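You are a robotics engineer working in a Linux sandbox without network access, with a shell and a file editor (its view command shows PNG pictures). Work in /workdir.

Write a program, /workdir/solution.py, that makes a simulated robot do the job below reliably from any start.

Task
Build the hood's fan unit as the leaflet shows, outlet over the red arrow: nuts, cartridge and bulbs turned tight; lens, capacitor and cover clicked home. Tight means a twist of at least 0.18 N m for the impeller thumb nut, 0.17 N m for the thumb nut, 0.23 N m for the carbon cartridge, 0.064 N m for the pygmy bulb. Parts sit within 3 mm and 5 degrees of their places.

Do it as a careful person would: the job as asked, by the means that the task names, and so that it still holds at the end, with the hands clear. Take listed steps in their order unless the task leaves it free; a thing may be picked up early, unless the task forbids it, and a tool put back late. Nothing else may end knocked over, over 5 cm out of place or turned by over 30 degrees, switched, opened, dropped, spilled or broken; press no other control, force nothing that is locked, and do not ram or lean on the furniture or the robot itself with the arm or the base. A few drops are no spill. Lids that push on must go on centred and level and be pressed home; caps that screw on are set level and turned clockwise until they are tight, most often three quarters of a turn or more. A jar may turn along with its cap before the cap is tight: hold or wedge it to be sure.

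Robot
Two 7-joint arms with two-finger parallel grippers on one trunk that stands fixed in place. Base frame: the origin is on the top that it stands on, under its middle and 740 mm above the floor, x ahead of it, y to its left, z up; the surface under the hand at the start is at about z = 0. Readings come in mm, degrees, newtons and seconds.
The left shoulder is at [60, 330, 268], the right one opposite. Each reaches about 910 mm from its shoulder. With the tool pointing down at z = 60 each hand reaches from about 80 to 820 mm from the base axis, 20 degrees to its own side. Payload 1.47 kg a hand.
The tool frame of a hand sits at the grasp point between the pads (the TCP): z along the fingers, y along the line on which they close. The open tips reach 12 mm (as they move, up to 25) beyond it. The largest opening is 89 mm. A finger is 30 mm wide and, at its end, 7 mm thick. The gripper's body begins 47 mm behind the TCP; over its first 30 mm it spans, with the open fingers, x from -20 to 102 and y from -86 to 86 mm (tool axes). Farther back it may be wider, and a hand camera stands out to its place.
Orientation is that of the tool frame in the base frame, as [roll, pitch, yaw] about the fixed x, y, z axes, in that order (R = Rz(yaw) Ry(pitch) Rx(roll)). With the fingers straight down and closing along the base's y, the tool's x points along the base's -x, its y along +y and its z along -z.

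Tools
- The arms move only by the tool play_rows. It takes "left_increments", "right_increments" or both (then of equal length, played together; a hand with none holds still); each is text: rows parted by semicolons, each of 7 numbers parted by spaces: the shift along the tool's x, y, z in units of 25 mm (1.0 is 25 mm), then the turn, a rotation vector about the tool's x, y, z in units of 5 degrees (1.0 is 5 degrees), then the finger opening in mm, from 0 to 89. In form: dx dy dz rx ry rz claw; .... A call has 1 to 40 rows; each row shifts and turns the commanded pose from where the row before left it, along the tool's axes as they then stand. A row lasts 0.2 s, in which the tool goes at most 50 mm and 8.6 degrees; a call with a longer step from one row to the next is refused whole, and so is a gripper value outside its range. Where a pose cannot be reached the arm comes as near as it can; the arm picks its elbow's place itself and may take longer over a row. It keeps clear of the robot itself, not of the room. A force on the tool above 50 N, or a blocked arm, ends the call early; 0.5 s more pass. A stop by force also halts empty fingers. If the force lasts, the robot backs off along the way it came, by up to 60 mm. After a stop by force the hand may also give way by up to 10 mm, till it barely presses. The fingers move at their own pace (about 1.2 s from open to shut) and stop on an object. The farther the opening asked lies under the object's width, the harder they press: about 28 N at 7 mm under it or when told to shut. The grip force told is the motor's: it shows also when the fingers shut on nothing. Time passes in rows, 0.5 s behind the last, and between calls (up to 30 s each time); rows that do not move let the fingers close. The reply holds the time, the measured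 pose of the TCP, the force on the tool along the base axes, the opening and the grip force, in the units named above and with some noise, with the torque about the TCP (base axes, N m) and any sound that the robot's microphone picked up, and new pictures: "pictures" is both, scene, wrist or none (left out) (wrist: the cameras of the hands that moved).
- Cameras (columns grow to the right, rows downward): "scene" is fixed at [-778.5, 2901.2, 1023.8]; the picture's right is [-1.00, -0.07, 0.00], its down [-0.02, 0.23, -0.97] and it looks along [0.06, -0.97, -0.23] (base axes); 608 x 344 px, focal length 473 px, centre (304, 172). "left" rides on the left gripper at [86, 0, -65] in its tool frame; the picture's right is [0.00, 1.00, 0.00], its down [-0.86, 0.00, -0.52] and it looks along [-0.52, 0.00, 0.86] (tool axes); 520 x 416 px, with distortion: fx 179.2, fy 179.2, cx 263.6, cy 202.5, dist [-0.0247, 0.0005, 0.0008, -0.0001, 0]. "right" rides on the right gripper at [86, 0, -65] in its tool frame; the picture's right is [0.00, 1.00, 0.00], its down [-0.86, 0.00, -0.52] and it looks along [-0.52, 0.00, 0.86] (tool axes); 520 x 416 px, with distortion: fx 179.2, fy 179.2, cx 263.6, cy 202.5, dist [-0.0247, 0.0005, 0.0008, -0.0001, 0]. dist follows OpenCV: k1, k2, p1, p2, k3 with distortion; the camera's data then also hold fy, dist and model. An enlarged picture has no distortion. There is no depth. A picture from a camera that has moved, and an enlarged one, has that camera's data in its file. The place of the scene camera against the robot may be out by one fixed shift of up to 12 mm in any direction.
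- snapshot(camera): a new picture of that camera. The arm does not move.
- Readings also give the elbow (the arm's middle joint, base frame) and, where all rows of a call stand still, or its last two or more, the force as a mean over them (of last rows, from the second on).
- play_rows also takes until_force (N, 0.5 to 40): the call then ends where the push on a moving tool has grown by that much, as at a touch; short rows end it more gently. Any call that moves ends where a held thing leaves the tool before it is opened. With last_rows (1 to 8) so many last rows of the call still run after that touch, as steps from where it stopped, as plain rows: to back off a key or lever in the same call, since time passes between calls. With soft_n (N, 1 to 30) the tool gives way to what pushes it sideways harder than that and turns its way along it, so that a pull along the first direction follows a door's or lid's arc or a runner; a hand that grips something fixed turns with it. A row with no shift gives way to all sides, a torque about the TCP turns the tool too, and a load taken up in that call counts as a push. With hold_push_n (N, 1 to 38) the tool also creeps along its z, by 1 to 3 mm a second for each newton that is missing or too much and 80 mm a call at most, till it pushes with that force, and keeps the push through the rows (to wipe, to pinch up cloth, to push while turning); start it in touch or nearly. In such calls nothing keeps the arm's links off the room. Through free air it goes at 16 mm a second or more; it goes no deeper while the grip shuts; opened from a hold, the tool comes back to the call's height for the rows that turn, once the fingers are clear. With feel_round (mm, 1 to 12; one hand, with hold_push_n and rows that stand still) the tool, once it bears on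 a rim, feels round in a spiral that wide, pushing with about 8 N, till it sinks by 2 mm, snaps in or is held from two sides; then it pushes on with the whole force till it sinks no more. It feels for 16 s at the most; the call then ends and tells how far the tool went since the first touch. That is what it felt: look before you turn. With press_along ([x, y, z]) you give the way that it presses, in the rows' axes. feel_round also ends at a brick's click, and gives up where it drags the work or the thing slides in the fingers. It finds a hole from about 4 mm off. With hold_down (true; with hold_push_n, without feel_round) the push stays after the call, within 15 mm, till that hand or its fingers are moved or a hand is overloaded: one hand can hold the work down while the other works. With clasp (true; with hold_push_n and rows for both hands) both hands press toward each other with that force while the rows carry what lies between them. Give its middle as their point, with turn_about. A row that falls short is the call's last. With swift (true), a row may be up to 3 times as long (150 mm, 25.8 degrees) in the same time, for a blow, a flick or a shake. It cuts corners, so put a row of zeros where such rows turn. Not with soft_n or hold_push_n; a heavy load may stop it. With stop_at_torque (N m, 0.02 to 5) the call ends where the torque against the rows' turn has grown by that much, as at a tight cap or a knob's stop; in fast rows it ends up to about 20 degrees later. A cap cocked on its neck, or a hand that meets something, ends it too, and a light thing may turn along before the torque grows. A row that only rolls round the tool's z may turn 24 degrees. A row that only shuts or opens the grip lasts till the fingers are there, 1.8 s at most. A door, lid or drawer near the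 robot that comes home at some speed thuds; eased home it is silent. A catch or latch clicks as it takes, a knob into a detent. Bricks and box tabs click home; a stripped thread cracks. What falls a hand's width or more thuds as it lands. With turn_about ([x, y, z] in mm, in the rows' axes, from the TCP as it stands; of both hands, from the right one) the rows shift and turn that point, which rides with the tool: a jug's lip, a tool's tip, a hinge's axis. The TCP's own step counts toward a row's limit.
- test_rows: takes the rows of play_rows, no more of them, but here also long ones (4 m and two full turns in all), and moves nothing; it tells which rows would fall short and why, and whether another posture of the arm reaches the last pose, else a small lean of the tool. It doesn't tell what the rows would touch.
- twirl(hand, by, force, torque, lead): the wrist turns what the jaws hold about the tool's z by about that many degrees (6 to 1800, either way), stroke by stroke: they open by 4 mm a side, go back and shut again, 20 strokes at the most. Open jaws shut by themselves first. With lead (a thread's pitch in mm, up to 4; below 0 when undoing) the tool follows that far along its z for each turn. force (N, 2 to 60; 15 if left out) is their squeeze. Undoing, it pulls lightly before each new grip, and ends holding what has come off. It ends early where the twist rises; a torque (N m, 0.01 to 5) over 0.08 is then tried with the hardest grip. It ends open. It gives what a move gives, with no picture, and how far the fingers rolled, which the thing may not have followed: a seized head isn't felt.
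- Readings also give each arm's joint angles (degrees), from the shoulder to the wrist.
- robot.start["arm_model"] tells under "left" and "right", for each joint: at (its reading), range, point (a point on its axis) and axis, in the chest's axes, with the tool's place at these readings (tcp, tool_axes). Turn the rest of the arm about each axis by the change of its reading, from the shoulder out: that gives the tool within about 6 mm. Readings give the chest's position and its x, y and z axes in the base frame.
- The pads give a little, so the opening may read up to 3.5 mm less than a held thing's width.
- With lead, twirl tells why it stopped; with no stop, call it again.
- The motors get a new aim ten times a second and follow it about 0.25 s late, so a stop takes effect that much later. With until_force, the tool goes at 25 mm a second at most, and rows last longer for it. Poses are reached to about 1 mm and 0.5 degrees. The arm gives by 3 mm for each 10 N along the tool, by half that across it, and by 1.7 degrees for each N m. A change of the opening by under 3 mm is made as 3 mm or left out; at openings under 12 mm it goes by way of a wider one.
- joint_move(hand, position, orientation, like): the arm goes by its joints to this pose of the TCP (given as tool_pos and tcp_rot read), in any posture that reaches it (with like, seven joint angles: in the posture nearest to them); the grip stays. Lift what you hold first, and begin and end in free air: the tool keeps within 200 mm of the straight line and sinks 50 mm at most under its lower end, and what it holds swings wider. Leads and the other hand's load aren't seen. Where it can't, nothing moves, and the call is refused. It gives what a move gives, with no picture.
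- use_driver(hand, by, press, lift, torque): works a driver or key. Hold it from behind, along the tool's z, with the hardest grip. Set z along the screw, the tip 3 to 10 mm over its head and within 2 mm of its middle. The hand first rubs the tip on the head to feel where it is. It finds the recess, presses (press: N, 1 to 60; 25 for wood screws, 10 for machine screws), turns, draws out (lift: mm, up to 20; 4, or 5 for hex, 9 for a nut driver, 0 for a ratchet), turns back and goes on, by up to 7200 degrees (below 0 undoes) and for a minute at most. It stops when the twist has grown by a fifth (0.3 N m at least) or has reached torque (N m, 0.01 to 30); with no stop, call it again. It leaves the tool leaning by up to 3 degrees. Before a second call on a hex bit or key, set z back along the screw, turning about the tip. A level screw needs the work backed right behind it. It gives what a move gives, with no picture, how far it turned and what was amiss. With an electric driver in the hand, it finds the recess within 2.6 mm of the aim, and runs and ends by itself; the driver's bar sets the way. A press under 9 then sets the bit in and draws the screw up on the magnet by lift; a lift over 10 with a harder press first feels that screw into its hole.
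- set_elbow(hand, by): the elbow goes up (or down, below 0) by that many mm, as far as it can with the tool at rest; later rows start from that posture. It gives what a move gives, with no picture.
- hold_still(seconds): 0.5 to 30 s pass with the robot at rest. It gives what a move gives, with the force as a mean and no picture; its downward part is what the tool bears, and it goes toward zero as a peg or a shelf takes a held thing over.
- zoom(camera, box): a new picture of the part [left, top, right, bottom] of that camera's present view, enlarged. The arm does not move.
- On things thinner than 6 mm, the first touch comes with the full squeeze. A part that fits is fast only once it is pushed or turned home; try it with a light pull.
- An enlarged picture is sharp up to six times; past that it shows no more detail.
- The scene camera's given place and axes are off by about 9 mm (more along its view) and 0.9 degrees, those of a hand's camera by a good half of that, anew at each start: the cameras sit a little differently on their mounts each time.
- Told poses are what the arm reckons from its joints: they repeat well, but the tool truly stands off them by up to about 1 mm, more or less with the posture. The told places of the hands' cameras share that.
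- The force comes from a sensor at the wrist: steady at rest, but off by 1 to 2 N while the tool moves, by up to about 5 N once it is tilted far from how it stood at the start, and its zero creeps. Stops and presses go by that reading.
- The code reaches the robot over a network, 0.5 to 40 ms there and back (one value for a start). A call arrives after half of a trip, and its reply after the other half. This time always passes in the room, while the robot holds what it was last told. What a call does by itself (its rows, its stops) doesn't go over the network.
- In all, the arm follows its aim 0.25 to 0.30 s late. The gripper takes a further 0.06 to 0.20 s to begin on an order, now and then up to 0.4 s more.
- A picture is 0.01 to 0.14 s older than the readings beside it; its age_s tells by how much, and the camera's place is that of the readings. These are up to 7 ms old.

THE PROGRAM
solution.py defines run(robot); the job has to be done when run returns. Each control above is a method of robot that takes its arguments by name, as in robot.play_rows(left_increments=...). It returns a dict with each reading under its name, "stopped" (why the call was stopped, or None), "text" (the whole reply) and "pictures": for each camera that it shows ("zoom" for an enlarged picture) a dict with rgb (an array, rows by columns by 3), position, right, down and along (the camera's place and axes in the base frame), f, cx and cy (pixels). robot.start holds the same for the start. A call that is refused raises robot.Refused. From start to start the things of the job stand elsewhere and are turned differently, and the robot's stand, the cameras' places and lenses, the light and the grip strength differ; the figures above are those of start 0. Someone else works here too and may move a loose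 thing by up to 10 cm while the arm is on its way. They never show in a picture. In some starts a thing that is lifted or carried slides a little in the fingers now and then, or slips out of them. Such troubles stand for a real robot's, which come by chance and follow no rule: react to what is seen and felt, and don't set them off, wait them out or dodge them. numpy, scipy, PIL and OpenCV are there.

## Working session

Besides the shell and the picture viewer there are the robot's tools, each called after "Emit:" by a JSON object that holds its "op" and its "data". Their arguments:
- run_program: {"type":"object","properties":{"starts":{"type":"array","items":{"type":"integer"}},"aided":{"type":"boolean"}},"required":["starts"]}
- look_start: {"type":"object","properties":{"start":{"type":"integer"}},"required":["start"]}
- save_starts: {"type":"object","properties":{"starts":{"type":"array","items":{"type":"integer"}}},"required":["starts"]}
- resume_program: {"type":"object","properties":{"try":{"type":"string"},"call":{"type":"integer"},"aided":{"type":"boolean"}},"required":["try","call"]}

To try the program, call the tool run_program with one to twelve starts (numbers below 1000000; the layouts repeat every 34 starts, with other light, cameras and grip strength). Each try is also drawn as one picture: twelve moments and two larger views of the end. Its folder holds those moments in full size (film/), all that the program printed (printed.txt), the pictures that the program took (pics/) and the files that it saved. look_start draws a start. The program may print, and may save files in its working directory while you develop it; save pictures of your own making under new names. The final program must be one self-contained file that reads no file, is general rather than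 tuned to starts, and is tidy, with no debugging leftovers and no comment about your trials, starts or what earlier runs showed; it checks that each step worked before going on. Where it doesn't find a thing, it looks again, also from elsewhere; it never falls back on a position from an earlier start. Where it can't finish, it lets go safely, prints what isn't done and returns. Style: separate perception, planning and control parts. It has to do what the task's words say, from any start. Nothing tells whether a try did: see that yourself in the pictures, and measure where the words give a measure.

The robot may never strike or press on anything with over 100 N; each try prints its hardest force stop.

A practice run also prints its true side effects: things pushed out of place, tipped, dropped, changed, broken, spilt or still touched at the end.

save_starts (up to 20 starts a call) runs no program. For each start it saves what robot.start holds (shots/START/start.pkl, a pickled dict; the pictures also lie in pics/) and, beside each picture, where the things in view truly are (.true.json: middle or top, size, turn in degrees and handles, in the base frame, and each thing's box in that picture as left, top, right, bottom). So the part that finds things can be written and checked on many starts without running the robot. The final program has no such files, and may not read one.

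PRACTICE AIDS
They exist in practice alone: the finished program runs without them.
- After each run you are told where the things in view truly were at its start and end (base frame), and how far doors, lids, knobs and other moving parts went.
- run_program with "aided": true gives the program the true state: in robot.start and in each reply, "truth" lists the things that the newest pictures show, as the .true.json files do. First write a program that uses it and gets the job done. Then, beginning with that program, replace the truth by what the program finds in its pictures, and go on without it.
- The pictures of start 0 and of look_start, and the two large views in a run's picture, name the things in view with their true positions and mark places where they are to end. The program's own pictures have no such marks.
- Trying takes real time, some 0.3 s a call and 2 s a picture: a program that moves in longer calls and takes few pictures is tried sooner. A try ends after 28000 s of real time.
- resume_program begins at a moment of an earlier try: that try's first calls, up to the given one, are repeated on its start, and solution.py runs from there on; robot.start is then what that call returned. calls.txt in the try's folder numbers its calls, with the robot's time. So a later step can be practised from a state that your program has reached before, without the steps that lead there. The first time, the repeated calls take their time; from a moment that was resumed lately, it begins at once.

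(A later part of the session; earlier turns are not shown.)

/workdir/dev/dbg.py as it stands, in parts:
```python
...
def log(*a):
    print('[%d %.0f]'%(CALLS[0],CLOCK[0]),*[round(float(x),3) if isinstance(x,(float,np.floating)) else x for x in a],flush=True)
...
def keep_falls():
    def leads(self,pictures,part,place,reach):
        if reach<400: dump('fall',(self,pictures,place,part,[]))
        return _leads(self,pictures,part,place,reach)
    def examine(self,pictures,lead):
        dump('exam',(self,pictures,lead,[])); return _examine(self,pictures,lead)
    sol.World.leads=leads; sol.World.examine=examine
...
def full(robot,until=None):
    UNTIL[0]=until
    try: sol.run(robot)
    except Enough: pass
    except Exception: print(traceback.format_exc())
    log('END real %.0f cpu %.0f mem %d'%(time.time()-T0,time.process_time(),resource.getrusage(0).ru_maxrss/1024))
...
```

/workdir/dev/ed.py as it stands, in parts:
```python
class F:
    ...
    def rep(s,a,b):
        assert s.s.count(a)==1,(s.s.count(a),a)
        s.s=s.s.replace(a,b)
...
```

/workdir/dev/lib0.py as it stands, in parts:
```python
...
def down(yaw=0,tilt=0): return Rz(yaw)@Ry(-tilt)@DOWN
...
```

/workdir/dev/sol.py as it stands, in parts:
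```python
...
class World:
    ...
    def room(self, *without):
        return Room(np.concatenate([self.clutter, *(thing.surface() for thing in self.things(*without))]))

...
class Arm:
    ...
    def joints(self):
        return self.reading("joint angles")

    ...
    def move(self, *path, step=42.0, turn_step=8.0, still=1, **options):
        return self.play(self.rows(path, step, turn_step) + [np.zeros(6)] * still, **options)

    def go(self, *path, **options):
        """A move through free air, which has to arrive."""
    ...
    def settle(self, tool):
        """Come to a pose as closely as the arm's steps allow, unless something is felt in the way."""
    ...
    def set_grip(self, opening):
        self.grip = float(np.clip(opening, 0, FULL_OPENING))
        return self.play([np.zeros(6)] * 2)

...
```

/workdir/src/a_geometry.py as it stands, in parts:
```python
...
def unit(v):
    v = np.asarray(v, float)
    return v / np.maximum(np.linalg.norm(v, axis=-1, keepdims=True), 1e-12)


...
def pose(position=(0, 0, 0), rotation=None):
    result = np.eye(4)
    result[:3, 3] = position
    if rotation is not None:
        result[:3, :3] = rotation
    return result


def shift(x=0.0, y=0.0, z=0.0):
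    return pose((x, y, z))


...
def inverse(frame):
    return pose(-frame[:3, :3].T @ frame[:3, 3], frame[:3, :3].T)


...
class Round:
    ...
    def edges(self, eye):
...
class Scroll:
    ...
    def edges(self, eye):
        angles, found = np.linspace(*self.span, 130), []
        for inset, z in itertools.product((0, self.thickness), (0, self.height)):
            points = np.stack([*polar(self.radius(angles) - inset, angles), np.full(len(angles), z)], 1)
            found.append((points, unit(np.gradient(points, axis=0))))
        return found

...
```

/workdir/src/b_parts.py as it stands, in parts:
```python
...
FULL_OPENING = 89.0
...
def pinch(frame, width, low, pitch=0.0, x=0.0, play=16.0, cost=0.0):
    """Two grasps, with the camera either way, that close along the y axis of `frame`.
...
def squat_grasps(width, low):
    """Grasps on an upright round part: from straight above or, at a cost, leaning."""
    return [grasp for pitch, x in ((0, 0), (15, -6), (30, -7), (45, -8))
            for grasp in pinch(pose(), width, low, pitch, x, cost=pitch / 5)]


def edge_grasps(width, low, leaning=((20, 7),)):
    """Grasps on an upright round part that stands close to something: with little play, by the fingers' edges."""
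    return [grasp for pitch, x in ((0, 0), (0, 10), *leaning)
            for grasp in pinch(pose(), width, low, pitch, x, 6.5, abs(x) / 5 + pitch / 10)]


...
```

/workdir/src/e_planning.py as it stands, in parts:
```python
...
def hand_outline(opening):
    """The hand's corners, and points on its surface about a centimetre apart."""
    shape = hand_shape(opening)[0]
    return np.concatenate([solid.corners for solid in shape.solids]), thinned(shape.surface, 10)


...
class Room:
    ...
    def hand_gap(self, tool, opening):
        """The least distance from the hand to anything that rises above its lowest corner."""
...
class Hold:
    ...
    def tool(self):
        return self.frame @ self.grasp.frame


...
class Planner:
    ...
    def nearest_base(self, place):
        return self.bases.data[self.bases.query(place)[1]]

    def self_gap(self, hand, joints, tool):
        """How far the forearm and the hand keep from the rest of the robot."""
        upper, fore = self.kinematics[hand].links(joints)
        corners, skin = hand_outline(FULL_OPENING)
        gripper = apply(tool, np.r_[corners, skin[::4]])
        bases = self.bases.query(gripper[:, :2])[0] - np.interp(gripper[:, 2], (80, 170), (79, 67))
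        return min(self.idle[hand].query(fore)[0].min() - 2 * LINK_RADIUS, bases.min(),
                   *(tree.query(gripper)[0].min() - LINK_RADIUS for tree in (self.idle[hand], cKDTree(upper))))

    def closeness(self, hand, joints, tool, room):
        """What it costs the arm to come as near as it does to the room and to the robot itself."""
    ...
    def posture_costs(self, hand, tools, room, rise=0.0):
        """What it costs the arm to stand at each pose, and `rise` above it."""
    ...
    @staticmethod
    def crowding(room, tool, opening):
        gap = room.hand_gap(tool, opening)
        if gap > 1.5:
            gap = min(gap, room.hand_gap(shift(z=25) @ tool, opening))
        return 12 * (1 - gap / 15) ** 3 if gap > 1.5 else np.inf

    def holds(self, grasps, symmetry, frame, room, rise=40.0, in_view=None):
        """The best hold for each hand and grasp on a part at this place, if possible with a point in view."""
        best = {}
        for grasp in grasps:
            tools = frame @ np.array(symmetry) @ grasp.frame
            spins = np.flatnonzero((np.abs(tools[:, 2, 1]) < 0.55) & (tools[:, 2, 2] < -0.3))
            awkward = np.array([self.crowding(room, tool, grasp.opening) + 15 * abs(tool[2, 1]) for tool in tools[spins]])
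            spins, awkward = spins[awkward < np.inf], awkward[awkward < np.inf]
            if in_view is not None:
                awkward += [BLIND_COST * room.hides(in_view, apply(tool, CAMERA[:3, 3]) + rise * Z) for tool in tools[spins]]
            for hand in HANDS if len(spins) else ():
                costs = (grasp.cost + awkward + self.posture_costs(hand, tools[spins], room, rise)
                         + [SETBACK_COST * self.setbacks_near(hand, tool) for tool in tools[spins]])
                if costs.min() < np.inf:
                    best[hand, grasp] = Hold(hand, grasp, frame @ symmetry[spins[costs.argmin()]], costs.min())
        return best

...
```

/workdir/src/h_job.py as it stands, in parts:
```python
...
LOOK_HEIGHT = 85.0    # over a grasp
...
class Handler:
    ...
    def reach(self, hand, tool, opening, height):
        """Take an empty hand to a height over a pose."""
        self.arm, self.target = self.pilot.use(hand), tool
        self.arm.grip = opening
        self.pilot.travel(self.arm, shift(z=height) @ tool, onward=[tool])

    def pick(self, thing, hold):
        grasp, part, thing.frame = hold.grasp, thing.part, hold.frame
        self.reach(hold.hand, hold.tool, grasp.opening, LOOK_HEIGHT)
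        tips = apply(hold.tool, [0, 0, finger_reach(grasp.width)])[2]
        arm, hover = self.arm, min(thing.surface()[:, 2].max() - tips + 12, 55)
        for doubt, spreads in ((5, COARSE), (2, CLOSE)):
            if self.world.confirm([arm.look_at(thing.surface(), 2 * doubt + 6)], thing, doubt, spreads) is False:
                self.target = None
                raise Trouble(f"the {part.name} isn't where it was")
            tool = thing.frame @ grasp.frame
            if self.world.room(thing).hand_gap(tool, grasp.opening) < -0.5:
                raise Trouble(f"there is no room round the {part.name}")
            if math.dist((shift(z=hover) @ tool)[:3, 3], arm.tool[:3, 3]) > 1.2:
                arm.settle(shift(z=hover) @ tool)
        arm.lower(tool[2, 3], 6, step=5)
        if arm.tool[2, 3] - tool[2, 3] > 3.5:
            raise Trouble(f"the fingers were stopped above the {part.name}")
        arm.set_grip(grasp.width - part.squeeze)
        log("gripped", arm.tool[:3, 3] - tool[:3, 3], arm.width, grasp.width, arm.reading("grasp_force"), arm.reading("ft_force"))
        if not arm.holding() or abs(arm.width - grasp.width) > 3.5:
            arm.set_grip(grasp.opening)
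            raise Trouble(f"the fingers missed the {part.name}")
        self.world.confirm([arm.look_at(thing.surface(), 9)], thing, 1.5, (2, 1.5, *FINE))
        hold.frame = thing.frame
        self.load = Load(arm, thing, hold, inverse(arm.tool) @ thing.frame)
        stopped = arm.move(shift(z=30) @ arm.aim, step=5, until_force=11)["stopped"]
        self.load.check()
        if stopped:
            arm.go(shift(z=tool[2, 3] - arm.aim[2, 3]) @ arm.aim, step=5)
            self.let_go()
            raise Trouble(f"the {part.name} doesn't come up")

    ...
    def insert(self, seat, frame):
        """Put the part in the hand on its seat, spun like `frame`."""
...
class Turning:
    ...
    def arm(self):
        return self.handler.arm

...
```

```bash
cd /workdir && sed -n 200,311p src/b_parts.py; grep -n "posture_costs\|self_gap\|closeness\|nearest_base" src/*.py dev/*.py | grep -v "^dev/sol.py\|^dev/final.py"
```

```text
    {"dark": None},
    grasps=[grasp for pitch in (0, -20, 20) for wall, low, cost in (
        (shift(-78.9, 38) @ turn(Z, 90), 62, 0), (turn(Z, -237) @ shift(y=VOLUTE.radius(-150) - 2.7), 73, 4),
        (turn(Z, -197) @ shift(y=VOLUTE.radius(-110) - 2.7), 75, 4))
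        for grasp in pinch(wall, 4.5, low, pitch, play=11, cost=cost + abs(pitch) / 8)])

GUARD = Part("guard", Shape(
    [Round(81.8, 0, 4.1, rims="t"), Round(11.9, 0, 21, rims="t"),
     *[Round(10.9, 0, 4.1, (side * 89, 0), bore=4.05, rims="tT") for side in (-1, 1)]], [circle(0, 0, 4.1, 51.8)]),
    {"dark": None}, spins(2),
    [grasp for angle in range(0, 180, 15) for pitch, x in ((0, 0), (-25, 7), (25, -7))
     for grasp in pinch(turn(Z, angle), 23.8, 6.5, pitch, x, cost=abs(pitch) / 6)[:1]])

THUMB_NUT = Part("thumb nut", Shape([Round(12.5, 5.3, 16.8, bore=3.2), Round(7.5, 0, 5.3, rims="")]),
                 {"yellow": None}, ROUND, squat_grasps(25, 2.8) + righting_grasps(25, 1.2, (50, 65), 14.0),
                 last_resorts=edge_grasps(25, 2.8), turnovers=upended(16.8, righting_grasps(25, 1.8, (35, 55, 90))),
                 tilts=(25, 50, 90, 180))

CARTRIDGE = Part("cartridge", Shape(
    [Round(60.1, 0, 22.1), Block((55.7, 12.1), 22.1, 39.5, rims="tv")], [circle(0, 0, 22.1, 55.7)]),
    {"dark": None, "blue": 1}, spins(2),
    [pinch(pose(), 12.1, 24.5, pitch, cost=abs(pitch) / 4)[0] for pitch in (0, -20, 20)])


BULB = Part("bulb", Shape(
    [Round(6.8, 4, 21.7, rims=""), Round(3, 0, 4, top=6.8, rims=""), Round(7.5, 21.7, 29.6, top=13, rims="b"),
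     Round(13, 29.6, 47, rims=""), Round(13, 47, 54.2, top=10.3, rims="t"), Round(10.3, 54.2, 57, top=3, rims="")]),
    {"pale": None}, ROUND, slender_grasps(26, 23), [lying(13, 57)],
    cramped_grasps(26, -5.5, [(39, 0), (30, -20), (48, 20), (30, -40), (48, 40), (55, 0)])
    + cramped_grasps(13.6, -3.8, [(5, 0), (-3, 0), (5, -20), (-5, -20), (-3, -40), (18, 40)], cost=2.0)
    + pinch(shift(z=28.5) @ turn(Y, 90) @ turn(Z, 90), 57, -5.5, play=9, cost=4.0))

NESTS = [shift(x, 0, 4) for x in (-28, 28)]   # where bulbs stand in their holder
HOLDER = Part("bulb holder", Shape([Block((100, 40), 0, 20)], [circle(nest[0, 3], 0, 20, 7.85) for nest in NESTS]),
              {"beige": None}, spins(2))

CAPACITOR = Part("capacitor", Shape([Round(12.4, 0, 51)]), {"blue": None}, ROUND, slender_grasps(24.8, 20),
                 [pose(), lying(12.4, 51)],
                 cramped_grasps(24.8, -5.5, [(z, pitch) for z in (15, 36) for pitch in (0, -20, 20, -40, 40)]),
                 ends_alike=True)

COVER = Part("cover", Shape([Block((53.9, 37.9), 0, 21.9)]), {"yellow": None}, spins(2),
             [grasp for angle, width in ((0, 37.9), (90, 53.9)) for pitch, x in ((0, 0), (15, 0), (30, 0), (45, 3), (60, 0))
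              for grasp in pinch(turn(Z, angle), width, 3, pitch, x, play=16 - pitch / 10, cost=pitch / 15)])


def lens_grasps():
    """Across its width from the closed side, or across its height by a corner."""
    grasps = [grasp for x in (0, 20, 40) for grasp in pinch(turn(Z, 90), 50, 48, 0, x, cost=x / 15)]
    flanks = [shift(z=38) @ turn(Y, side * 90) @ turn(Z, 90) for side in (-1, 1)]
    for flank in flanks:
        grasps += pinch(flank, 76, 0, cost=1.0)
    for pitch in (30, 45, 60):
        grasps += pinch(turn(Z, 90), 50, 39, pitch, 44, cost=3.0)
        for flank in flanks:
            grasps += pinch(flank, 76, -6, pitch, 47, cost=1.0)
    return grasps


LENS = Part("lens", Shape([Case((50, 130), 76, 3, 4)], clear=True), {"pale": None}, spins(2), lens_grasps(),
            [pose(), shift(-38, 0, 25) @ turn(Y, 90), shift(0, 38, 65) @ turn(X, 90)], ends_alike=True)

BOARD = [(-210, -96, 3), (210, -96, 3), (210, 70, 265), (-210, 70, 265)]
LEAFLET = Part("leaflet", Shape([Hull([*BOARD, *(BOARD + 10 * Y)])], outline(BOARD)), {"pale": None})
BURNER = Part("burner crown", Shape([Round(30, 0, 14)]), {"yellow": None}, ROUND)   # not to be taken for the cover


@dataclass(frozen=True)
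class Thread:
    twist: float   # N m that make it tight
    pitch: float
    pace: float    # degrees a row while it runs free
    snug: float    # N m at which it no longer does
    step: float    # degrees at a time from there on


@dataclass(eq=False)
class Seat:
    """Where a part belongs on the plate."""
    name: str
    part: Part
    frame: np.ndarray      # in the plate's frame
    entry: float           # how far above it the part first meets its guide
    gap: float = 2.6       # how far above it the part may be let go, to sink or be turned or pressed home
    thread: Thread = None
    push: float = 0.0      # the force that presses it home
    clicks: bool = False


NUT = partial(Thread, pitch=1.0, pace=23.5, snug=0.11, step=5.0)
SNAP = {"push": 30.0, "clicks": True}

STEPS = [
    *[Seat(f"grommet {i + 1}", GROMMET, shift(*at, PLATE_TOP), 20, 13.5, push=8.0) for i, at in enumerate(STUDS)],
    Seat("motor", MOTOR, shift(*FAN, 21), 11),
    Seat("impeller", IMPELLER, shift(*FAN, 60.3), 21, 9.0),
    Seat("impeller nut", IMPELLER_NUT, shift(*FAN, 68.6), 13, 7.8, NUT(0.18)),
    Seat("housing", HOUSING, shift(*FAN, PLATE_TOP), 108),
    Seat("guard", GUARD, shift(*FAN, 102), 18),
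    *[Seat(f"thumb nut {i + 1}", THUMB_NUT, shift(*at, 106), 14, 7.8, NUT(0.17)) for i, at in enumerate(RODS)],
    Seat("cartridge", CARTRIDGE, shift(*FAN, 106.8), 17.2, 4.5, Thread(0.23, 3.0, 4.0, 0.13, 1.5)),
    *[Seat(f"bulb {i + 1}", BULB, shift(*at, 22.5), 17.5, 7.8, Thread(0.064, 2.8, 8.0, 0.07, 3.0))
      for i, at in enumerate(SOCKETS)],
    Seat("cover", COVER, shift(*TERMINAL, PLATE_TOP), 13, 5.0, **SNAP),
    Seat("capacitor", CAPACITOR, shift(*CLIP, PLATE_TOP), 14, 5.0, **SNAP),
    Seat("lens", LENS, shift(*LAMP, PLATE_TOP), 66, 4.0, **SNAP),
]

# What stands on the table at the start. Each group is sought in what those before it leave unexplained.
STOCK = [{LEAFLET: 1, HOUSING: 1, GUARD: 1, CARTRIDGE: 1, IMPELLER: 1},
         {MOTOR: 1, LENS: 1, HOLDER: 1, BURNER: 1, COVER: 1, CAPACITOR: 1},
         {BULB: 2, IMPELLER_NUT: 1, THUMB_NUT: 2, GROMMET: 3}]
src/e_planning.py:120:    def nearest_base(self, place):
src/e_planning.py:123:    def self_gap(self, hand, joints, tool):
src/e_planning.py:132:    def closeness(self, hand, joints, tool, room):
src/e_planning.py:136:        to_robot = self.self_gap(hand, joints, tool)
src/e_planning.py:141:    def posture_costs(self, hand, tools, room, rise=0.0):
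src/e_planning.py:152:                costs[near[i]] = cost[i] + self.closeness(hand, joints[i], tools[i], room)
src/e_planning.py:173:                costs = (grasp.cost + awkward + self.posture_costs(hand, tools[spins], room, rise)
src/e_planning.py:277:        costs = self.posture_costs(hand, tools, room, rise)
src/e_planning.py:301:                       for cost, tool in zip(self.posture_costs(hand, tools, room), tools) if cost < CRAMPED_COST]
src/e_planning.py:314:            if costs[best] < EASY_COST and self.self_gap(hand, joints[best], above[best]) > 45:
src/h_job.py:279:        away = unit(aim[:2, 3] - self.planner.nearest_base(aim[:2, 3]))
```

```bash
cd /workdir && cp -r src src_bak_042 && python - <<'E'
import sys
sys.path.insert(0,'dev')
from ed import F
with F('src/b_parts.py') as f:
    f.rep('''    """Grasps on an upright round part that stands close to something: with little play, by the fingers' edges."""
    return [grasp for pitch, x in ((0, 0), (0, 10), *leaning)
            for grasp in pinch(pose(), width, low, pitch, x, 6.5, abs(x) / 5 + pitch / 10)]
''','''    """Grasps on an upright round part that stands close to something: with little play, or open wide to straddle it."""
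    tight = [grasp for pitch, x in ((0, 0), (0, 10), *leaning)
             for grasp in pinch(pose(), width, low, pitch, x, 6.5, abs(x) / 5 + pitch / 10)]
    return tight + [replace(grasp, opening=FULL_OPENING) for grasp in squat_grasps(width, low)[4:]]
''')
with F('src/e_planning.py') as f:
    f.rep('''    def nearest_base(self, place):
        return self.bases.data[self.bases.query(place)[1]]

    def self_gap(self, hand, joints, tool):
''','''    def from_base(self, tool):
        """Where the TCP stands, seen from the nearer of the arms' bases."""
        return tool[:2, 3] - self.bases.data[self.bases.query(tool[:2, 3])[1]]

    def standoff(self, tool):
        """The shift, with the part passing between the fingers, to where a hand at an arm's base can come straight down."""
        away, between = self.from_base(tool), unit(np.cross(tool[:3, 1], Z)[:2])
        return shift(*(np.clip(115 - np.linalg.norm(away), 0, 15) * np.sign(between @ away) * between))

    def self_gap(self, hand, joints, tool, opening=FULL_OPENING):
''')
    f.rep('''np.r_[corners, skin[::4]])''','''np.r_[corners, skin[::4], hand_outline(opening)[0]])''')
    f.rep('''    def closeness(self, hand, joints, tool, room):''','''    def closeness(self, hand, joints, tool, room, opening):''')
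    f.rep('''self.self_gap(hand, joints, tool)
        if to_room''','''self.self_gap(hand, joints, tool, opening)
        if to_room''')
    f.rep('''def posture_costs(self, hand, tools, room, rise=0.0):''','''def posture_costs(self, hand, tools, room, rise=0.0, opening=FULL_OPENING):''')
    f.rep('''self.closeness(hand, joints[i], tools[i], room)''','''self.closeness(hand, joints[i], tools[i], room, opening)''')
    f.rep('''    def crowding(room, tool, opening):
        gap = room.hand_gap(tool, opening)
        if gap > 1.5:
            gap = min(gap, room.hand_gap(shift(z=25) @ tool, opening))
        return 12 * (1 - gap / 15) ** 3 if gap > 1.5 else np.inf
''','''    def crowding(room, tool, grasp):
        """What it costs the hand to come as near as it does to the room, on its way down and as it shuts."""
        shutting = [(tool, opening) for opening in np.arange(grasp.opening - 22, grasp.width, -22)]
        gap = np.inf
        for stage in ((tool, grasp.opening), (shift(z=25) @ tool, grasp.opening), *shutting):
            gap = min(gap, room.hand_gap(*stage))
            if gap <= 1.5:
                return np.inf
        return 12 * (1 - gap / 15) ** 3
''')
    f.rep('''self.crowding(room, tool, grasp.opening)''','''self.crowding(room, tool, grasp)''')
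    f.rep('''self.posture_costs(hand, tools[spins], room, rise)''','''self.posture_costs(hand, tools[spins], room, rise, grasp.opening)''')
with F('src/h_job.py') as f:
    f.rep('''        self.reach(hold.hand, hold.tool, grasp.opening, LOOK_HEIGHT)
        tips''','''        aside = self.planner.standoff(hold.tool)
        self.reach(hold.hand, aside @ hold.tool, grasp.opening, LOOK_HEIGHT)
        tips''')
    f.rep('''            if math.dist((shift(z=hover) @ tool)[:3, 3], arm.tool[:3, 3]) > 1.2:
                arm.settle(shift(z=hover) @ tool)
''','''            above = shift(z=hover) @ aside @ tool
            if math.dist(above[:3, 3], arm.tool[:3, 3]) > 1.2:
                arm.settle(above)
''')
    f.rep('''        arm.set_grip(grasp.width - part.squeeze)
        log("gripped"''','''        if aside[:2, 3].any():
            arm.go(inverse(aside) @ arm.aim, step=3, until_force=6)
        arm.set_grip(grasp.width - part.squeeze)
        log("gripped"''')
    f.rep('''        stopped = arm.move(shift(z=30) @ arm.aim, step=5, until_force=11)["stopped"]
''','''        stopped = arm.move(aside @ arm.aim, shift(z=30) @ aside @ arm.aim, step=5, until_force=11)["stopped"]
''')
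    f.rep('''        away = unit(aim[:2, 3] - self.planner.nearest_base(aim[:2, 3]))
''','''        away = unit(self.planner.from_base(aim))
''')
E
python dev/build.py; cat > solution.py <<'E'
import sys
sys.path.insert(0,'/workdir/dev')
from dbg import *
def run(robot):
    keep_falls(); full(robot,'motor')
E
grep -n "def unit" -A4 src/a_geometry.py; grep -n "def shift" -A4 src/a_geometry.py
```

```text
20:def unit(v):
21-    v = np.asarray(v, float)
22-    return v / np.maximum(np.linalg.norm(v, axis=-1, keepdims=True), 1e-12)
23-
24-
37:def shift(x=0.0, y=0.0, z=0.0):
38-    return pose((x, y, z))
39-
40-
41-def turn(axis, angle):
```

Emit:
{"op": "run_program", "data": {"starts": [234]}}

```text
start 234: the program ran to its end; ended at 282 s after 186 calls; force stops 0; side effects: none; picture: runs/046_start234/film.png
truly, at the start (base frame, mm): fan plate middle [345.0, 181.0, 60.0], turned -90.0 degrees; rubber grommet middle [325.0, 426.0, 5.0], turned -133.0 degrees; fan motor middle [198.0, 418.0, 30.0], turned 12.0 degrees; impeller middle [239.0, 581.0, 18.0], turned -41.0 degrees; fan housing middle [453.0, 463.0, 45.0], turned -82.0 degrees; fan guard middle [304.0, -87.0, 11.0], turned -90.0 degrees; impeller thumb nut middle [420.0, 665.0, 14.0], turned 27.0 degrees; thumb nut middle [419.0, -317.0, 9.0], turned -80.0 degrees; carbon cartridge middle [469.0, -73.0, 20.0], turned -92.0 degrees; pygmy bulb middle [528.0, 255.0, 33.0], turned -102.0 degrees; pygmy bulb middle [516.0, 200.0, 33.0], turned -102.0 degrees; lamp lens middle [433.0, -236.0, 38.0], turned -90.0 degrees; capacitor middle [587.0, -185.0, 12.0], turned -132.0 degrees; terminal cover middle [528.0, 96.0, 11.0], turned 113.0 degrees; bulb holder middle [522.0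, 228.0, 10.0], turned -102.0 degrees; leaflet middle [673.0, 170.0, 133.0], turned -90.0 degrees
truly, at the end (base frame, mm): fan plate middle [345.0, 181.0, 60.0], turned -90.0 degrees; rubber grommet middle [409.0, 226.0, 17.0], turned -90.0 degrees; rubber grommet middle [355.0, 195.0, 17.0], turned -72.0 degrees; rubber grommet middle [355.0, 257.0, 17.0], turned 46.0 degrees; fan motor middle [198.0, 418.0, 30.0], turned 12.0 degrees; impeller middle [239.0, 581.0, 18.0], turned -41.0 degrees; fan housing middle [453.0, 463.0, 45.0], turned -82.0 degrees; fan guard middle [304.0, -87.0, 11.0], turned -90.0 degrees; impeller thumb nut middle [420.0, 665.0, 14.0], turned 27.0 degrees; carbon cartridge middle [469.0, -73.0, 20.0], turned -92.0 degrees; pygmy bulb middle [528.0, 255.0, 33.0], turned -102.0 degrees; pygmy bulb middle [516.0, 200.0, 33.0], turned -102.0 degrees; lamp lens middle [433.0, -236.0, 38.0], turned -90.0 degrees; capacitor middle [587.0, -185.0, 12.0], turned -132.0 degrees; terminal cover middle [528.0, 96.0, 11.0], turned 113.0 degrees; bulb holder middle [522.0, 228.0, 10.0], turned -102.0 degrees
.19 -0.64] [-0.35  1.31  0.01] 0.711 45
[107 142] plate [-1.91 -1.16  0.55] [-0.    0.   -0.06] 0.945 730
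[111 149] pushed 3 [ 0.1   0.46 -0.22] [-0.3  0.6  0.6]
[115 152] on guide 0 [ 0.19 -0.44 -0.6 ] [ 0.  0. -0.] 0.976 41
[115 152] fitted grommet 1 True True [ 0.19 -0.44 -0.6 ]
[115 152] #### SAVED before grommet 2 real 195 cpu 54 mem 363
[115 152] == grommet 2 right 17 42.815 6.0 False
[118 168] no glide True
[118 168] REFUSED joint_move was refused: it found no way there; nothing moved
[123 177] confirm grommet [1.2  1.52] 0.859 85 0.015
[126 182] confirm grommet [-1.29  0.08] 0.929 85 0.045
[129 188] gripped [ 1.51 -1.3  -0.08] 15.2 17.8 12.6 [ 1.5 -2.5  0.5]
[130 188] confirm grommet [-0.97  0.06] 0.891 46 0.011
[134 195] in hand [0.07 0.03 1.56] [-0.04  4.26 -0.01] 0.765 51
[137 200] set down 0.171
[140 204] == grommet 2 right 3 4.783 3.039 True
[143 212] confirm grommet [2.4  1.07] 0.988 85 0.0
[145 216] confirm grommet [-0.21  0.14] 0.906 85 0.045
[147 220] gripped [-0.17 -0.31  0.09] 15.6 17.8 13.2 [-0.4  0.3 -0.3]
[148 220] confirm grommet [-0.26  1.3 ] 0.875 48 0.078
[153 232] in hand [-0.58  0.04 -0.44] [ 0.    2.02 -0.01] 0.729 48
[154 232] plate [ 2.46  0.84 -0.36] [ 0.   -0.    0.02] 0.884 845
[157 235] pushed 3 [-0.17  0.32 18.54] [-0.5 -0.1 -0.4]
[158 244] STOPPED stopped in row 3 (right hand): it sank and bears again, or is held from two sides; the commanded pose is now the measured one
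[159 245] pushed 8 [-0.17 -0.68 -0.36] [-2.1 -2.   5.2]
[163 248] on guide 0 [-0.42 -0.02 -0.66] [ 0. -0. -0.] 0.976 41
[163 248] fitted grommet 2 True True [-0.42 -0.02 -0.66]
[163 248] #### SAVED before grommet 3 real 291 cpu 69 mem 363
[163 248] == grommet 3 right 1 0.029 0.015 True
[166 256] confirm grommet [0.74 0.87] 0.953 85 0.022
[168 260] confirm grommet [ 0.43 -0.05] 0.918 85 0.097
[170 263] gripped [-0.27 -0.21  0.2 ] 15.6 17.8 12.6 [-0.7  0.6 -0.3]
[171 263] confirm grommet [-0.26 -0.09] 0.735 49 0.068
[175 271] in hand [-0.36  0.1   0.56] [-0.29  1.34  0.  ] 0.755 49
[176 271] plate [-0.23  0.1  -0.19] [ 0.   -0.    0.01] 0.898 1293
[178 274] pushed 3 [-0.06  0.21 19.14] [-0.9  0.2  0. ]
[179 278] STOPPED stopped in row 3 (right hand): it sank and bears again, or is held from two sides; the commanded pose is now the measured one
[180 279] pushed 8 [-0.16  0.21 -0.26] [-2.6 -2.9  5.5]
[184 282] on guide 0 [ 0.46  0.05 -0.44] [ 0.  0. -0.] 0.976 41
[184 282] fitted grommet 3 True True [ 0.46  0.05 -0.44]
[184 282] END real 325 cpu 75 mem 363
```

```bash
cd /workdir; cat runs/046_start234/printed.txt | cut -c1-200
```

```text
[39 30] plate sighted [(np.float64(0.28), array([347., 181.,  62.])), (np.float64(0.03), array([190., -37.,  62.]))]
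[62 52] mount [-0.17  0.61  5.41] [ 0.21 -0.45 -0.19] 0.943 [343.35 180.72   0.  ] -90.361
[62 52] mount [-0.05  0.54  5.38] [ 0.19 -0.48 -0.2 ] 0.925 [343.34 180.7    0.  ] -90.361
[65 64] no glide True
[89 85] mount [ 0.83 -1.67 -9.79] [-0.52 -0.33 -0.31] 0.853 [345.02 181.9   -0.  ] -90.343
[89 85] mount [ 0.74 -1.42 -9.75] [-0.46 -0.32 -0.31] 0.868 [345.03 181.91  -0.  ] -90.343
[89 85] sighted [('leaflet', 0.62, 662.0, 169.0), ('housing', 0.79, 450.0, 463.0), ('guard', 0.53, 304.0, -87.0), ('guard', 0.35, 304.0, -87.0), ('guard', 0.34, 304.0, -87.0), ('guard', 0.34, 304.0, -
[89 85] sighted [('motor', 0.56, 196.0, 418.0), ('motor', 0.32, 190.0, 413.0), ('lens', 0.46, 433.0, -236.0), ('bulb holder', 0.49, 521.0, 227.0), ('bulb holder', 0.2, 702.0, 367.0), ('burner crown', 
[89 85] sighted [('bulb', 0.76, 515.0, 200.0), ('bulb', 0.69, 527.0, 255.0), ('bulb', 0.22, 630.0, -35.0), ('impeller nut', 0.87, 419.0, 665.0), ('impeller nut', 0.22, 419.0, 665.0), ('thumb nut', 0.8
[89 85] #### SAVED before grommet 1 real 141 cpu 49 mem 363
[89 85] == grommet 1 left 0 1.005 0.023 True
[91 116] REFUSED joint_move was refused: it found no way there; nothing moved
[93 123] no glide True
[97 130] confirm grommet [0.77 0.67] 0.988 84 0.0
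[99 134] confirm grommet [ 0.07 -0.23] 0.94 84 0.015
[101 137] gripped [0.56 0.45 0.2 ] 15.2 17.8 12.9 [-0.4 -0.3 -0.1]
[102 137] confirm grommet [0.04 1.09] 0.696 46 0.065
[106 142] in hand [-0.8   0.19 -0.64] [-0.35  1.31  0.01] 0.711 45
[107 142] plate [-1.91 -1.16  0.55] [-0.    0.   -0.06] 0.945 730
[111 149] pushed 3 [ 0.1   0.46 -0.22] [-0.3  0.6  0.6]
[115 152] on guide 0 [ 0.19 -0.44 -0.6 ] [ 0.  0. -0.] 0.976 41
[115 152] fitted grommet 1 True True [ 0.19 -0.44 -0.6 ]
[115 152] #### SAVED before grommet 2 real 195 cpu 54 mem 363
[115 152] == grommet 2 right 17 42.815 6.0 False
[118 168] no glide True
[118 168] REFUSED joint_move was refused: it found no way there; nothing moved
[123 177] confirm grommet [1.2  1.52] 0.859 85 0.015
[126 182] confirm grommet [-1.29  0.08] 0.929 85 0.045
[129 188] gripped [ 1.51 -1.3  -0.08] 15.2 17.8 12.6 [ 1.5 -2.5  0.5]
[130 188] confirm grommet [-0.97  0.06] 0.891 46 0.011
[134 195] in hand [0.07 0.03 1.56] [-0.04  4.26 -0.01] 0.765 51
[137 200] set down 0.171
[140 204] == grommet 2 right 3 4.783 3.039 True
[143 212] confirm grommet [2.4  1.07] 0.988 85 0.0
[145 216] confirm grommet [-0.21  0.14] 0.906 85 0.045
[147 220] gripped [-0.17 -0.31  0.09] 15.6 17.8 13.2 [-0.4  0.3 -0.3]
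[148 220] confirm grommet [-0.26  1.3 ] 0.875 48 0.078
[153 232] in hand [-0.58  0.04 -0.44] [ 0.    2.02 -0.01] 0.729 48
[154 232] plate [ 2.46  0.84 -0.36] [ 0.   -0.    0.02] 0.884 845
[157 235] pushed 3 [-0.17  0.32 18.54] [-0.5 -0.1 -0.4]
[158 244] STOPPED stopped in row 3 (right hand): it sank and bears again, or is held from two sides; the commanded pose is now the measured one
[159 245] pushed 8 [-0.17 -0.68 -0.36] [-2.1 -2.   5.2]
[163 248] on guide 0 [-0.42 -0.02 -0.66] [ 0. -0. -0.] 0.976 41
[163 248] fitted grommet 2 True True [-0.42 -0.02 -0.66]
[163 248] #### SAVED before grommet 3 real 291 cpu 69 mem 363
[163 248] == grommet 3 right 1 0.029 0.015 True
[166 256] confirm grommet [0.74 0.87] 0.953 85 0.022
[168 260] confirm grommet [ 0.43 -0.05] 0.918 85 0.097
[170 263] gripped [-0.27 -0.21  0.2 ] 15.6 17.8 12.6 [-0.7  0.6 -0.3]
[171 263] confirm grommet [-0.26 -0.09] 0.735 49 0.068
[175 271] in hand [-0.36  0.1   0.56] [-0.29  1.34  0.  ] 0.755 49
[176 271] plate [-0.23  0.1  -0.19] [ 0.   -0.    0.01] 0.898 1293
[178 274] pushed 3 [-0.06  0.21 19.14] [-0.9  0.2  0. ]
[179 278] STOPPED stopped in row 3 (right hand): it sank and bears again, or is held from two sides; the commanded pose is now the measured one
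[180 279] pushed 8 [-0.16  0.21 -0.26] [-2.6 -2.9  5.5]
[184 282] on guide 0 [ 0.46  0.05 -0.44] [ 0.  0. -0.] 0.976 41
[184 282] fitted grommet 3 True True [ 0.46  0.05 -0.44]
[184 282] END real 325 cpu 75 mem 363
```

```bash
cd /workdir && cat dev/build.py; python dev/undef.py; sed -n 1,30p src/a_geometry.py
```

```text
import glob,sys,re,ast
s=''.join(open(f).read() for f in sorted(glob.glob('/workdir/src/?_*.py')))
open('/workdir/dev/sol.py','w').write(s)
def strip(s):
    s=s.replace('def log(*a):\n    pass\n\n\n','')
    out=[]
    for line in s.split('\n'):
        if re.match(r'\s*(if .*: )?log\(',line) or line.endswith('# log'): continue
        out.append(re.sub(r'\b\w+ = (.*?)  # keep$',r'\1',line))
    s='\n'.join(out); ast.parse(s); assert not re.search(r'(?<![\w.])log\(',s)
    return s
t=strip(s); open('/workdir/dev/final.py','w').write(t)
if 'final' in sys.argv: open('/workdir/solution.py','w').write(t)
unused local edges rims
unused local edges kinds
unused local hand_shape slab
unused local hand_shape finger
unused local hand_shape linkage
unused local hand_shape side
unused local pinch tool
unused local fit_edges gradient
unused local review missing
unused local free_spots score
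unused local resting_place key
unused local plate_shift after
unused local lookouts eye
unused local clear_above aside
unused local route height
unused local tiles step
unused local carrying_height track
unused local withdraw away
unused local is_on_guide guide
unused globals ['run']
unused methods []
unread attrs []
unread fields []
unknown attrs []
long lines [808, 958, 1092, 1529, 1597, 2350]
import itertools
import math
from collections import Counter
from dataclasses import dataclass, field, replace
from functools import cached_property, lru_cache, partial

import cv2
import numpy as np
from scipy import ndimage
from scipy.spatial import ConvexHull, cKDTree
from scipy.spatial.transform import Rotation

# =============================================================================
# Geometry: poses (4 x 4 matrices; mm and degrees) and solids
# =============================================================================

X, Y, Z = np.eye(3)


def unit(v):
    v = np.asarray(v, float)
    return v / np.maximum(np.linalg.norm(v, axis=-1, keepdims=True), 1e-12)


def wrap(angle, period=360.0):
    return (angle + period / 2) % period - period / 2


def pose(position=(0, 0, 0), rotation=None):
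    result = np.eye(4)
```

```bash
cd /workdir && sed -n 290,608p src/c_perception.py
```

```text
        span = 360 / (len(part.symmetry) if abs(part.spills[rest][2, 2]) > 0.99 else 1)
        found = []
        for yaw in np.arange(0, span, np.clip(np.degrees(4.5 / reach), 2, 15)):
            frame = shift(z=self.floor) @ turn(Z, yaw)
            live = cells[self.shares(main, apply(frame, inside[main][-5:]), cells).mean(0) > 0.3]
            shares = [shown(colour, apply(frame, points), 0.2).mean(0) for colour, points in inside.items()]
            score = np.prod(shares, 0) ** (1 / len(shares))
            live, score = live[score > 0.3], score[score > 0.3]
            if self.floor:
                score *= shown("edge", apply(frame, rim), 0.3).mean(0)
            else:
                score *= np.max([shown("table", apply(frame, ring * [1, 1, up]), 0.75) for up in (0, 1)], 0).mean(0) ** 2
            found.append(np.c_[score, self.places(np.transpose(np.divmod(live, self.size[1]))), np.full(len(live), yaw)])
        found, best = np.concatenate(found), []
        while len(best) < count and len(found):
            score, x, y, yaw = found[found[:, 0].argmax()]
            best.append((score, shift(x, y, self.floor) @ turn(Z, yaw) @ part.spills[rest], (x, y)))
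            turned = (np.abs(wrap(found[:, 3] - yaw, span)) > 35) & (sum(math.dist((x, y), b[2]) < reach for b in best) < 4)
            found = found[(np.hypot(found[:, 1] - x, found[:, 2] - y) > 0.8 * reach) | turned]
        return [entry[:2] for entry in best]


def overlap(first, second):
    """Whether two things claim the same space, even with the first raised off whatever it lies on."""
    if np.linalg.norm(first.middle - second.middle) > first.part.shape.reach + second.part.shape.reach:
        return False
    first = Thing(first.part, shift(z=2) @ first.frame)
    return any((b.part.shape.distance(apply(inverse(b.frame), a.surface())) < 0).mean() > 0.25
               for a, b in ((first, second), (second, first)))


def gaps(thing, others):
    """A thing's surface, and how far each point of it keeps from the table and from what else could bear it."""
    points = thing.surface()
    near = [other for other in others if other.part is not LEAFLET
            and math.dist(other.middle, thing.middle) < other.part.shape.reach + thing.part.shape.reach]
    distances = [other.part.shape.distance(apply(inverse(other.frame), points)) for other in near]
    return points, np.min([points[:, 2], *distances], 0)


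def unsteadiness(thing, others):
    """From 0 to 1: how unlikely a thing is to lie so, because it floats, is sunk into something or would topple."""
    points, gap = gaps(thing, others)
    footing = points[gap < max(gap.min(), 0) + 4, :2] - thing.middle[:2]
    overhang = -np.max(footing @ polar(1, np.arange(0, 360, 30)), 0).min()
    return min(0.04 * max(abs(gap.min()) - 1.5, 0) + np.clip(0.015 * (overhang - 3), 0, 0.2), 1)


def locate(pictures, thing, doubt, spreads, others=(), leeway=0.0):
    """Slide a thing on its floor until it matches the pictures; with `leeway`, raise and tilt it too. Returns the fit."""
    pictures = [picture for picture in pictures if picture.shows(thing.surface()[::20]).any()] or pictures[:1]
    spins_freely = thing.part.symmetry is ROUND and abs(thing.frame[2, 2]) > 0.9
    freedom = doubt * LEVEL + YAW * (not spins_freely) * np.degrees(doubt / min(thing.part.shape.reach, 60))
    fit = fit_edges(pictures, [thing], pose(thing.middle), freedom + leeway * ASKEW, spreads, others)
    thing.frame = fit.motion @ thing.frame
    return fit


def colour_share(pictures, colour, thing, others):
    """The share of a thing's upper half that shows in a colour; None if it is mostly out of sight."""
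    points = thing.surface()
    points = points[points[:, 2] > thing.middle[2]]
    points, seen = points[::1 + len(points) // 150], []
    for picture in pictures:
        columns, rows = np.round(picture.project(points[picture.shows(points, others)])[0].T).astype(int)
        seen.extend(picture.colours[colour][rows, columns] / 255)
    return np.mean(seen) if len(seen) > 0.4 * len(points) else None


def sightings(chart, part, count=1):
    """Likely places for a part that the known things leave free, as (merit, thing), best first."""
    tries = 4 * count + 3
    guesses = [guess for rest in range(len(part.rests)) for guess in chart.guesses(part, rest, tries + 4)]
    if part is BULB:
        frames = [thing.frame @ nest for thing in chart.known if thing.part is HOLDER for nest in NESTS]
        guesses += [((colour_share(chart.pictures, "pale", Thing(BULB, frame), chart.known) or 0) ** 2, frame) for frame in frames]
    guesses = [(score, Thing(part, frame)) for score, frame in sorted(guesses, key=lambda guess: -guess[0])]
    guesses = [(score, thing) for score, thing in guesses if not any(overlap(thing, other) for other in chart.known)]
    rated = []
    for score, thing in guesses[:tries]:
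        fit = locate(chart.pictures, thing, 4, SEARCH, chart.known)
        rated.append((score * fit.support * fit.points / (fit.points + 8), thing))
    return sorted(rated, key=lambda entry: -entry[0])


@dataclass
class Trial:
    """A part fitted to pictures from a first guess."""
    thing: Thing
    leeway: float
    merit: float   # how well its edges, its colour and its footing bear that out


def trial(pictures, part, frame, others, leeway):
    thing = Thing(part, frame)
    fit = locate(pictures, thing, 5, (7, *SEARCH, 0.8), others, leeway)
    colour = colour_share(pictures, next(iter(part.colours)), thing, others) or 0.0
    doubt = 0.012 * leeway + unsteadiness(thing, others) + any(overlap(thing, other) for other in others)
    return Trial(thing, leeway, fit.support * fit.points / (fit.points + 20) * min(colour / 0.6, 1) - doubt)


def best_first(trials):
    return sorted(trials, key=lambda entry: -entry.merit)


def end_hues(picture, thing, others):
    """How far from the wood's toward blue the hue is on the thing's nearer end and on its farther end."""
    shape, hues, found = thing.part.shape, picture.hues(), []
    eye = apply(inverse(thing.frame), picture.camera[:3, 3])
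    face = 0.8 * shape.high[:2] * np.stack(np.meshgrid(*[np.linspace(-1, 1, 9)] * 2), -1).reshape(-1, 2)
    face = face[shape.distance(np.c_[face, np.full(len(face), shape.middle[2])]) < -2.3]
    ends = sorted((0.0, shape.high[2]), key=lambda z: abs(z - eye[2]))
    for z, other in (ends, ends[::-1]):
        points = np.c_[face, np.full(len(face), z)]
        passing = points + (points - eye) * (other - z) / (z - eye[2])
        points = apply(thing.frame, points[(np.abs(passing[:, :2]) > shape.high[:2] + 3).any(1)])
        behind = picture.meet(picture.project(points)[0], 0.0) if shape.clear else points
        columns, rows = np.round(picture.project(points[picture.shows(behind, others, 4.0)])[0].T).astype(int)
        found.append(picture.eye.wood.sum() - np.median(hues[rows, columns, :2].sum(1)) if len(rows) > 12 else np.nan)
    return found


def uprightness(picture, thing, others):
    """From -1 to 1: whether a lens or a capacitor has its top where it is thought to be.

    The lens tints the table more where it is seen through its closed top; the capacitor's top isn't blue.
    """
    facing = unit(picture.camera[:3, 3] - thing.middle) @ thing.frame[:3, 2]
    near, far = end_hues(picture, thing, others)
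    top_is_near = (near - far + 0.11) / 0.08 if thing.part.shape.clear else (0.6 - near) / 0.3
    return np.sign(facing) * np.clip(np.nan_to_num(top_is_near), -1, 1) * (abs(facing) > 0.35)


# =============================================================================
# Perception: what stands where
# =============================================================================

CONVINCING = 0.27        # merit of a sighting
LIKELY, CERTAIN = 0.47, 0.62   # merits of a trial in close pictures
WORK_AREA = 625.0        # how far from the plate parts are sought
NEIGHBOURHOOD = 200.0    # how far from its last place a part is sought first
CLUTTER_HEIGHT = 42.0    # taken for whatever isn't known
FLOORS = (0.0, PLATE_TOP, 20.0, 63.8, 102.0, 106.1, 128.9)   # the table, the plate, and the tops of what is built on it


class World:
    def __init__(self, fixtures):
        self.fixtures, self.table = fixtures, np.array([(-150, -900), (850, 1100)])
        self.plate, self.loose, self.clutter = None, [], np.empty((0, 3))
        self.mounted = {}   # for each seat, the part's pose in the plate's frame

    def assembly(self):
        mounted = [Thing(seat.part, self.plate.frame @ frame) for seat, frame in self.mounted.items()]
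        return [self.plate, *mounted] if self.plate else []

    def mount(self, thing, seat):
        """Count a part as fitted."""
        spin = heading(thing.frame[:2, 0]) - heading((self.plate.frame @ seat.frame)[:2, 0])
        self.loose.remove(thing)
        self.mounted[seat] = seat.frame @ turn(Z, spin)

    def things(self, *without):
        return [thing for thing in (*self.assembly(), *self.loose, *self.fixtures) if thing not in without]

    def room(self, *without):
        return Room(np.concatenate([self.clutter, *(thing.surface() for thing in self.things(*without))]))

    def missing(self):
        """The parts of the stock whose place isn't known, with their number."""
        return Counter({part: count for group in STOCK for part, count in group.items()}) - Counter(
            thing.part for thing in self.things())

    def find_plate(self, pictures):
        self.table = Chart(pictures, self.table).wooden_top()
        found = sightings(Chart(pictures, self.table, self.table + [[150], [-150]]), PLATE)
        log("plate sighted", [(round(m, 2), t.middle.round()) for m, t in found[:2]])
        self.plate = found[0][1] if found else None

    def fit_mount(self, close, distant):
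        """Fit a camera's mount and the plate to each other. Returns whether they fit well.

        The close pictures share one axis, so it takes the distant ones to tell how both are turned about it.
        """
        plate = self.plate
        for pictures, freedom, spreads in ((close + distant, 7 * LEVEL + 3 * YAW, (10, 10, 8, 8, *COARSE)),
                                           (close, [3, 3, 0, 0.1, 0.1, 0], CLOSE)):
            fit = fit_edges(pictures, [plate], plate.frame, freedom, spreads, mount_freedom=MOUNT_FREEDOM)
            plate.frame = fit.motion @ plate.frame
            log("mount", close[0].eye.mount[:3, 3], rotation_vector(close[0].eye.mount), fit.support, plate.frame[:3, 3], heading(plate.frame[:2, 0]))
        return fit.support > 0.5

    def follow_plate(self, pictures):
        """Search for the plate if it isn't seen in its place, and take over its pose if it has moved."""
        def match(frame):
            self.plate.frame = frame
            fit = fit_edges(pictures, self.assembly(), frame, 5 * LEVEL + 3 * YAW, (9, 8, *SEARCH), self.loose)
            log("plate match", (fit.motion @ frame - before)[:2, 3], fit.support, fit.points)
            return fit.support, fit.motion @ frame

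        before = self.plate.frame
        matches = [match(before)]
        if matches[0][0] < 0.6:
            chart = Chart(pictures, self.table, before[:2, 3] + [[-130], [130]])
            matches += [match(thing.frame) for _, thing in sightings(chart, PLATE)[:3]]
        support, frame = max(matches, key=lambda entry: entry[0])
        moved = np.linalg.norm(apply(frame, PLATE.shape.surface) - apply(before, PLATE.shape.surface), axis=1).max()
        self.plate.frame = frame if support > 0.45 and moved > 3.5 else before

    def find_on_guide(self, pictures, thing, seat):
        """Measure how a part sits on its guide: straight or, if that fits much better, askew. Returns whether it is there."""
        goal, best = self.plate.frame @ seat.frame, (0.0, None)
        goal = goal @ turn(Z, heading(thing.frame[:2, 0]) - heading(goal[:2, 0]))
        straight = [0.5, 0.5, 2.5, 0, 0, 0], CLOSE, 0.0
        askew = [4, 4, 4, 5, 5, 4 * (thing.part.symmetry is not ROUND)], WIDE, 0.2
        for heights, (freedom, spreads, handicap) in ((np.arange(0, seat.entry + 3, 4), straight), ((3, 9, 16), askew)):
            for height in heights if best[0] < 0.75 else ():
                guess = Thing(thing.part, shift(z=height) @ goal)
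                fit = fit_edges(pictures, [guess], pose(guess.middle), freedom, spreads, self.things(thing))
                log("on guide", height, (fit.motion @ guess.frame - goal)[:3, 3], rotation_vector(fit.motion), fit.support, fit.points)
                if fit.support - handicap > best[0] + 0.05:
                    best = fit.support - handicap, fit.motion @ guess.frame
                if best[0] > 0.75:
                    break
        if best[0] > 0.45:
            thing.frame = best[1]
        return best[0] > 0.45

    def find_in_hand(self, picture, thing, tool):
        """Measure how a part sits between the fingers: as it was taken or, if that fits much better, slid and turned."""
        def match(frame, pivot, freedom, spreads, handicap=0.0):
            fit = fit_edges([picture], [Thing(thing.part, frame)], pivot, freedom, spreads, self.things(thing))
            change = inverse(tool) @ fit.motion @ frame @ inverse(thing.frame) @ tool  # log
            log("in hand", change[:3, 3], rotation_vector(change), fit.support, fit.points)
            return fit.support - handicap, fit.motion @ frame

        matches = [match(thing.frame, tool, [0.7, 0.3, 1.5, 0.7, 2.5, 0.7], CLOSE)]
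        if matches[0][0] < 0.66:
            plumb = pose(tool[:3, 3]) @ turn(Z, heading(tool[:2, 1]) - 90)
            freedom = [min(thing.part.shape.reach / 22, 4), 0.4, 6, 1, 10, 3]
            for spin in (0,) if thing.part.symmetry is ROUND else (0, -6, 6):
                matches.append(match(thing.frame @ turn(Z, spin), plumb, freedom, WIDE, 0.1))
        support, frame = max(matches, key=lambda entry: entry[0])
        if support > 0.4:
            thing.frame = frame

    def confirm(self, pictures, thing, doubt, spreads):
        """Refine a thing's place. Returns whether it is there, or None if the pictures don't tell."""
        others, before = self.things(thing), thing.frame
        fit = locate(pictures, thing, doubt, spreads, others)
        bare = colour_share(pictures, "wood", thing, others)
        log("confirm", thing.part.name, (thing.frame - before)[:2, 3], fit.support, fit.points, bare)
        there = None if bare is None else bool(fit.support > 0.36 + 0.15 * bare)
        if not there:
            thing.frame = before
        return there

    def review(self, pictures, place=None):
        """Forget the things that have gone, and search for those that are missing: round a place, or everywhere."""
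        middle, reach = (self.plate.middle, WORK_AREA) if place is None else (place, NEIGHBOURHOOD)
        for thing in [thing for thing in self.loose if np.abs(thing.middle - middle)[:2].max() < reach]:
            if self.confirm(pictures, thing, 4, SEARCH) is False:
                self.loose.remove(thing)
        chart = Chart(pictures, self.table, middle[:2] + [[-reach], [reach]])
        chart.add(self.things())
        for group in STOCK:
            missing, found = self.missing(), []
            seen = [entry for part in group if part in missing for entry in sightings(chart, part, missing[part])]
            log("sighted", [(t.part.name, round(float(m), 2), *t.middle[:2].round().tolist()) for m, t in seen if m > 0.2])
            for merit, thing in sorted(seen, key=lambda entry: -entry[0]):
                if merit > CONVINCING and thing.part in self.missing() and not any(overlap(thing, other) for other in found):
                    found.append(thing)
                    self.loose.append(thing)
            chart.add(found)
        if place is None:
            self.clutter = self.unexplained(chart)

    def leads(self, pictures, part, place, reach):
        """Where round a place a fallen part may lie, any way up and on anything: for each likely spot, its trials."""
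        others, trials, leads = self.things(), [], []
        for floor in FLOORS:
            chart = Chart(pictures, self.table, place[:2] + [[-reach], [reach]], floor)
            chart.add(others)
            for rest in range(len(part.spills)):
                frames = [frame for _, frame in chart.guesses(part, rest, 6)]
                frames = [frame for frame in frames if unsteadiness(Thing(part, frame), others) < 0.45]
                trials += [trial(pictures, part, frame, others, leeway) for frame in frames[:2] for leeway in (0, 5)]
        trials = best_first(trials)
        while trials and trials[0].merit > CONVINCING:
            near = [math.dist(entry.thing.middle, trials[0].thing.middle) < 10 + part.shape.reach / 2 for entry in trials]
            leads.append(list(itertools.compress(trials, near)))
            trials = list(itertools.compress(trials, np.logical_not(near)))
        log("leads", [(round(float(l[0].merit), 2), l[0].thing.middle.round().tolist(), round(float(angle_between(l[0].thing.frame[:3, 2], Z))), len(l)) for l in leads[:6]])
        return leads

    def examine(self, pictures, lead):
        """The best trial in closer pictures: of those in a lead and, if they leave doubt, of all ways to lie there."""
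        def best(*starts):
            return best_first(trial(pictures, part, frame, others, leeway) for frame, leeway in starts)[0]

        part, others = lead[0].thing.part, self.things()
        found = best(*((entry.thing.frame, entry.leeway) for entry in lead[:16]))
        log("examined", len(pictures), found.merit, found.thing.middle, angle_between(found.thing.frame[:3, 2], Z), found.leeway)
        if found.merit < CERTAIN:
            frames = [turn(Z, yaw) @ spill for spill in part.spills for yaw in range(0, 360, 45)]
            frames = [pose(found.thing.middle - apply(frame, part.shape.middle)) @ frame for frame in frames]
            found = best((found.thing.frame, found.leeway), *((frame, 5) for frame in frames))
            log("examined anew", found.merit, found.thing.middle, angle_between(found.thing.frame[:3, 2], Z), found.leeway)
        if part.symmetry is not ROUND and found.leeway:
            found = best(*((found.thing.frame @ turn(Z, angle), 3) for angle in np.arange(0, 360 / len(part.symmetry), 15)))
            log("examined spun", found.merit, found.thing.middle, angle_between(found.thing.frame[:3, 2], Z), found.leeway)
        return found

    def unexplained(self, chart):
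        """Points that stand for what is on the table but isn't known."""
        odd = ndimage.binary_opening(chart.count("any", 2) - chart.count("table", 2) > 0.7, np.ones((2, 2)))
        places = chart.places(2 * np.argwhere(odd[::2, ::2]))
        known = cKDTree(np.concatenate([thing.surface()[:, :2] for thing in self.things()]))
        places = places[(known.query(places)[0] > 22) & (np.clip(places, *(self.table + [[25], [-25]])) == places).all(1)]
        return np.concatenate([np.c_[places, np.full(len(places), z)] for z in np.arange(CLUTTER_HEIGHT, 0, -14)])
```

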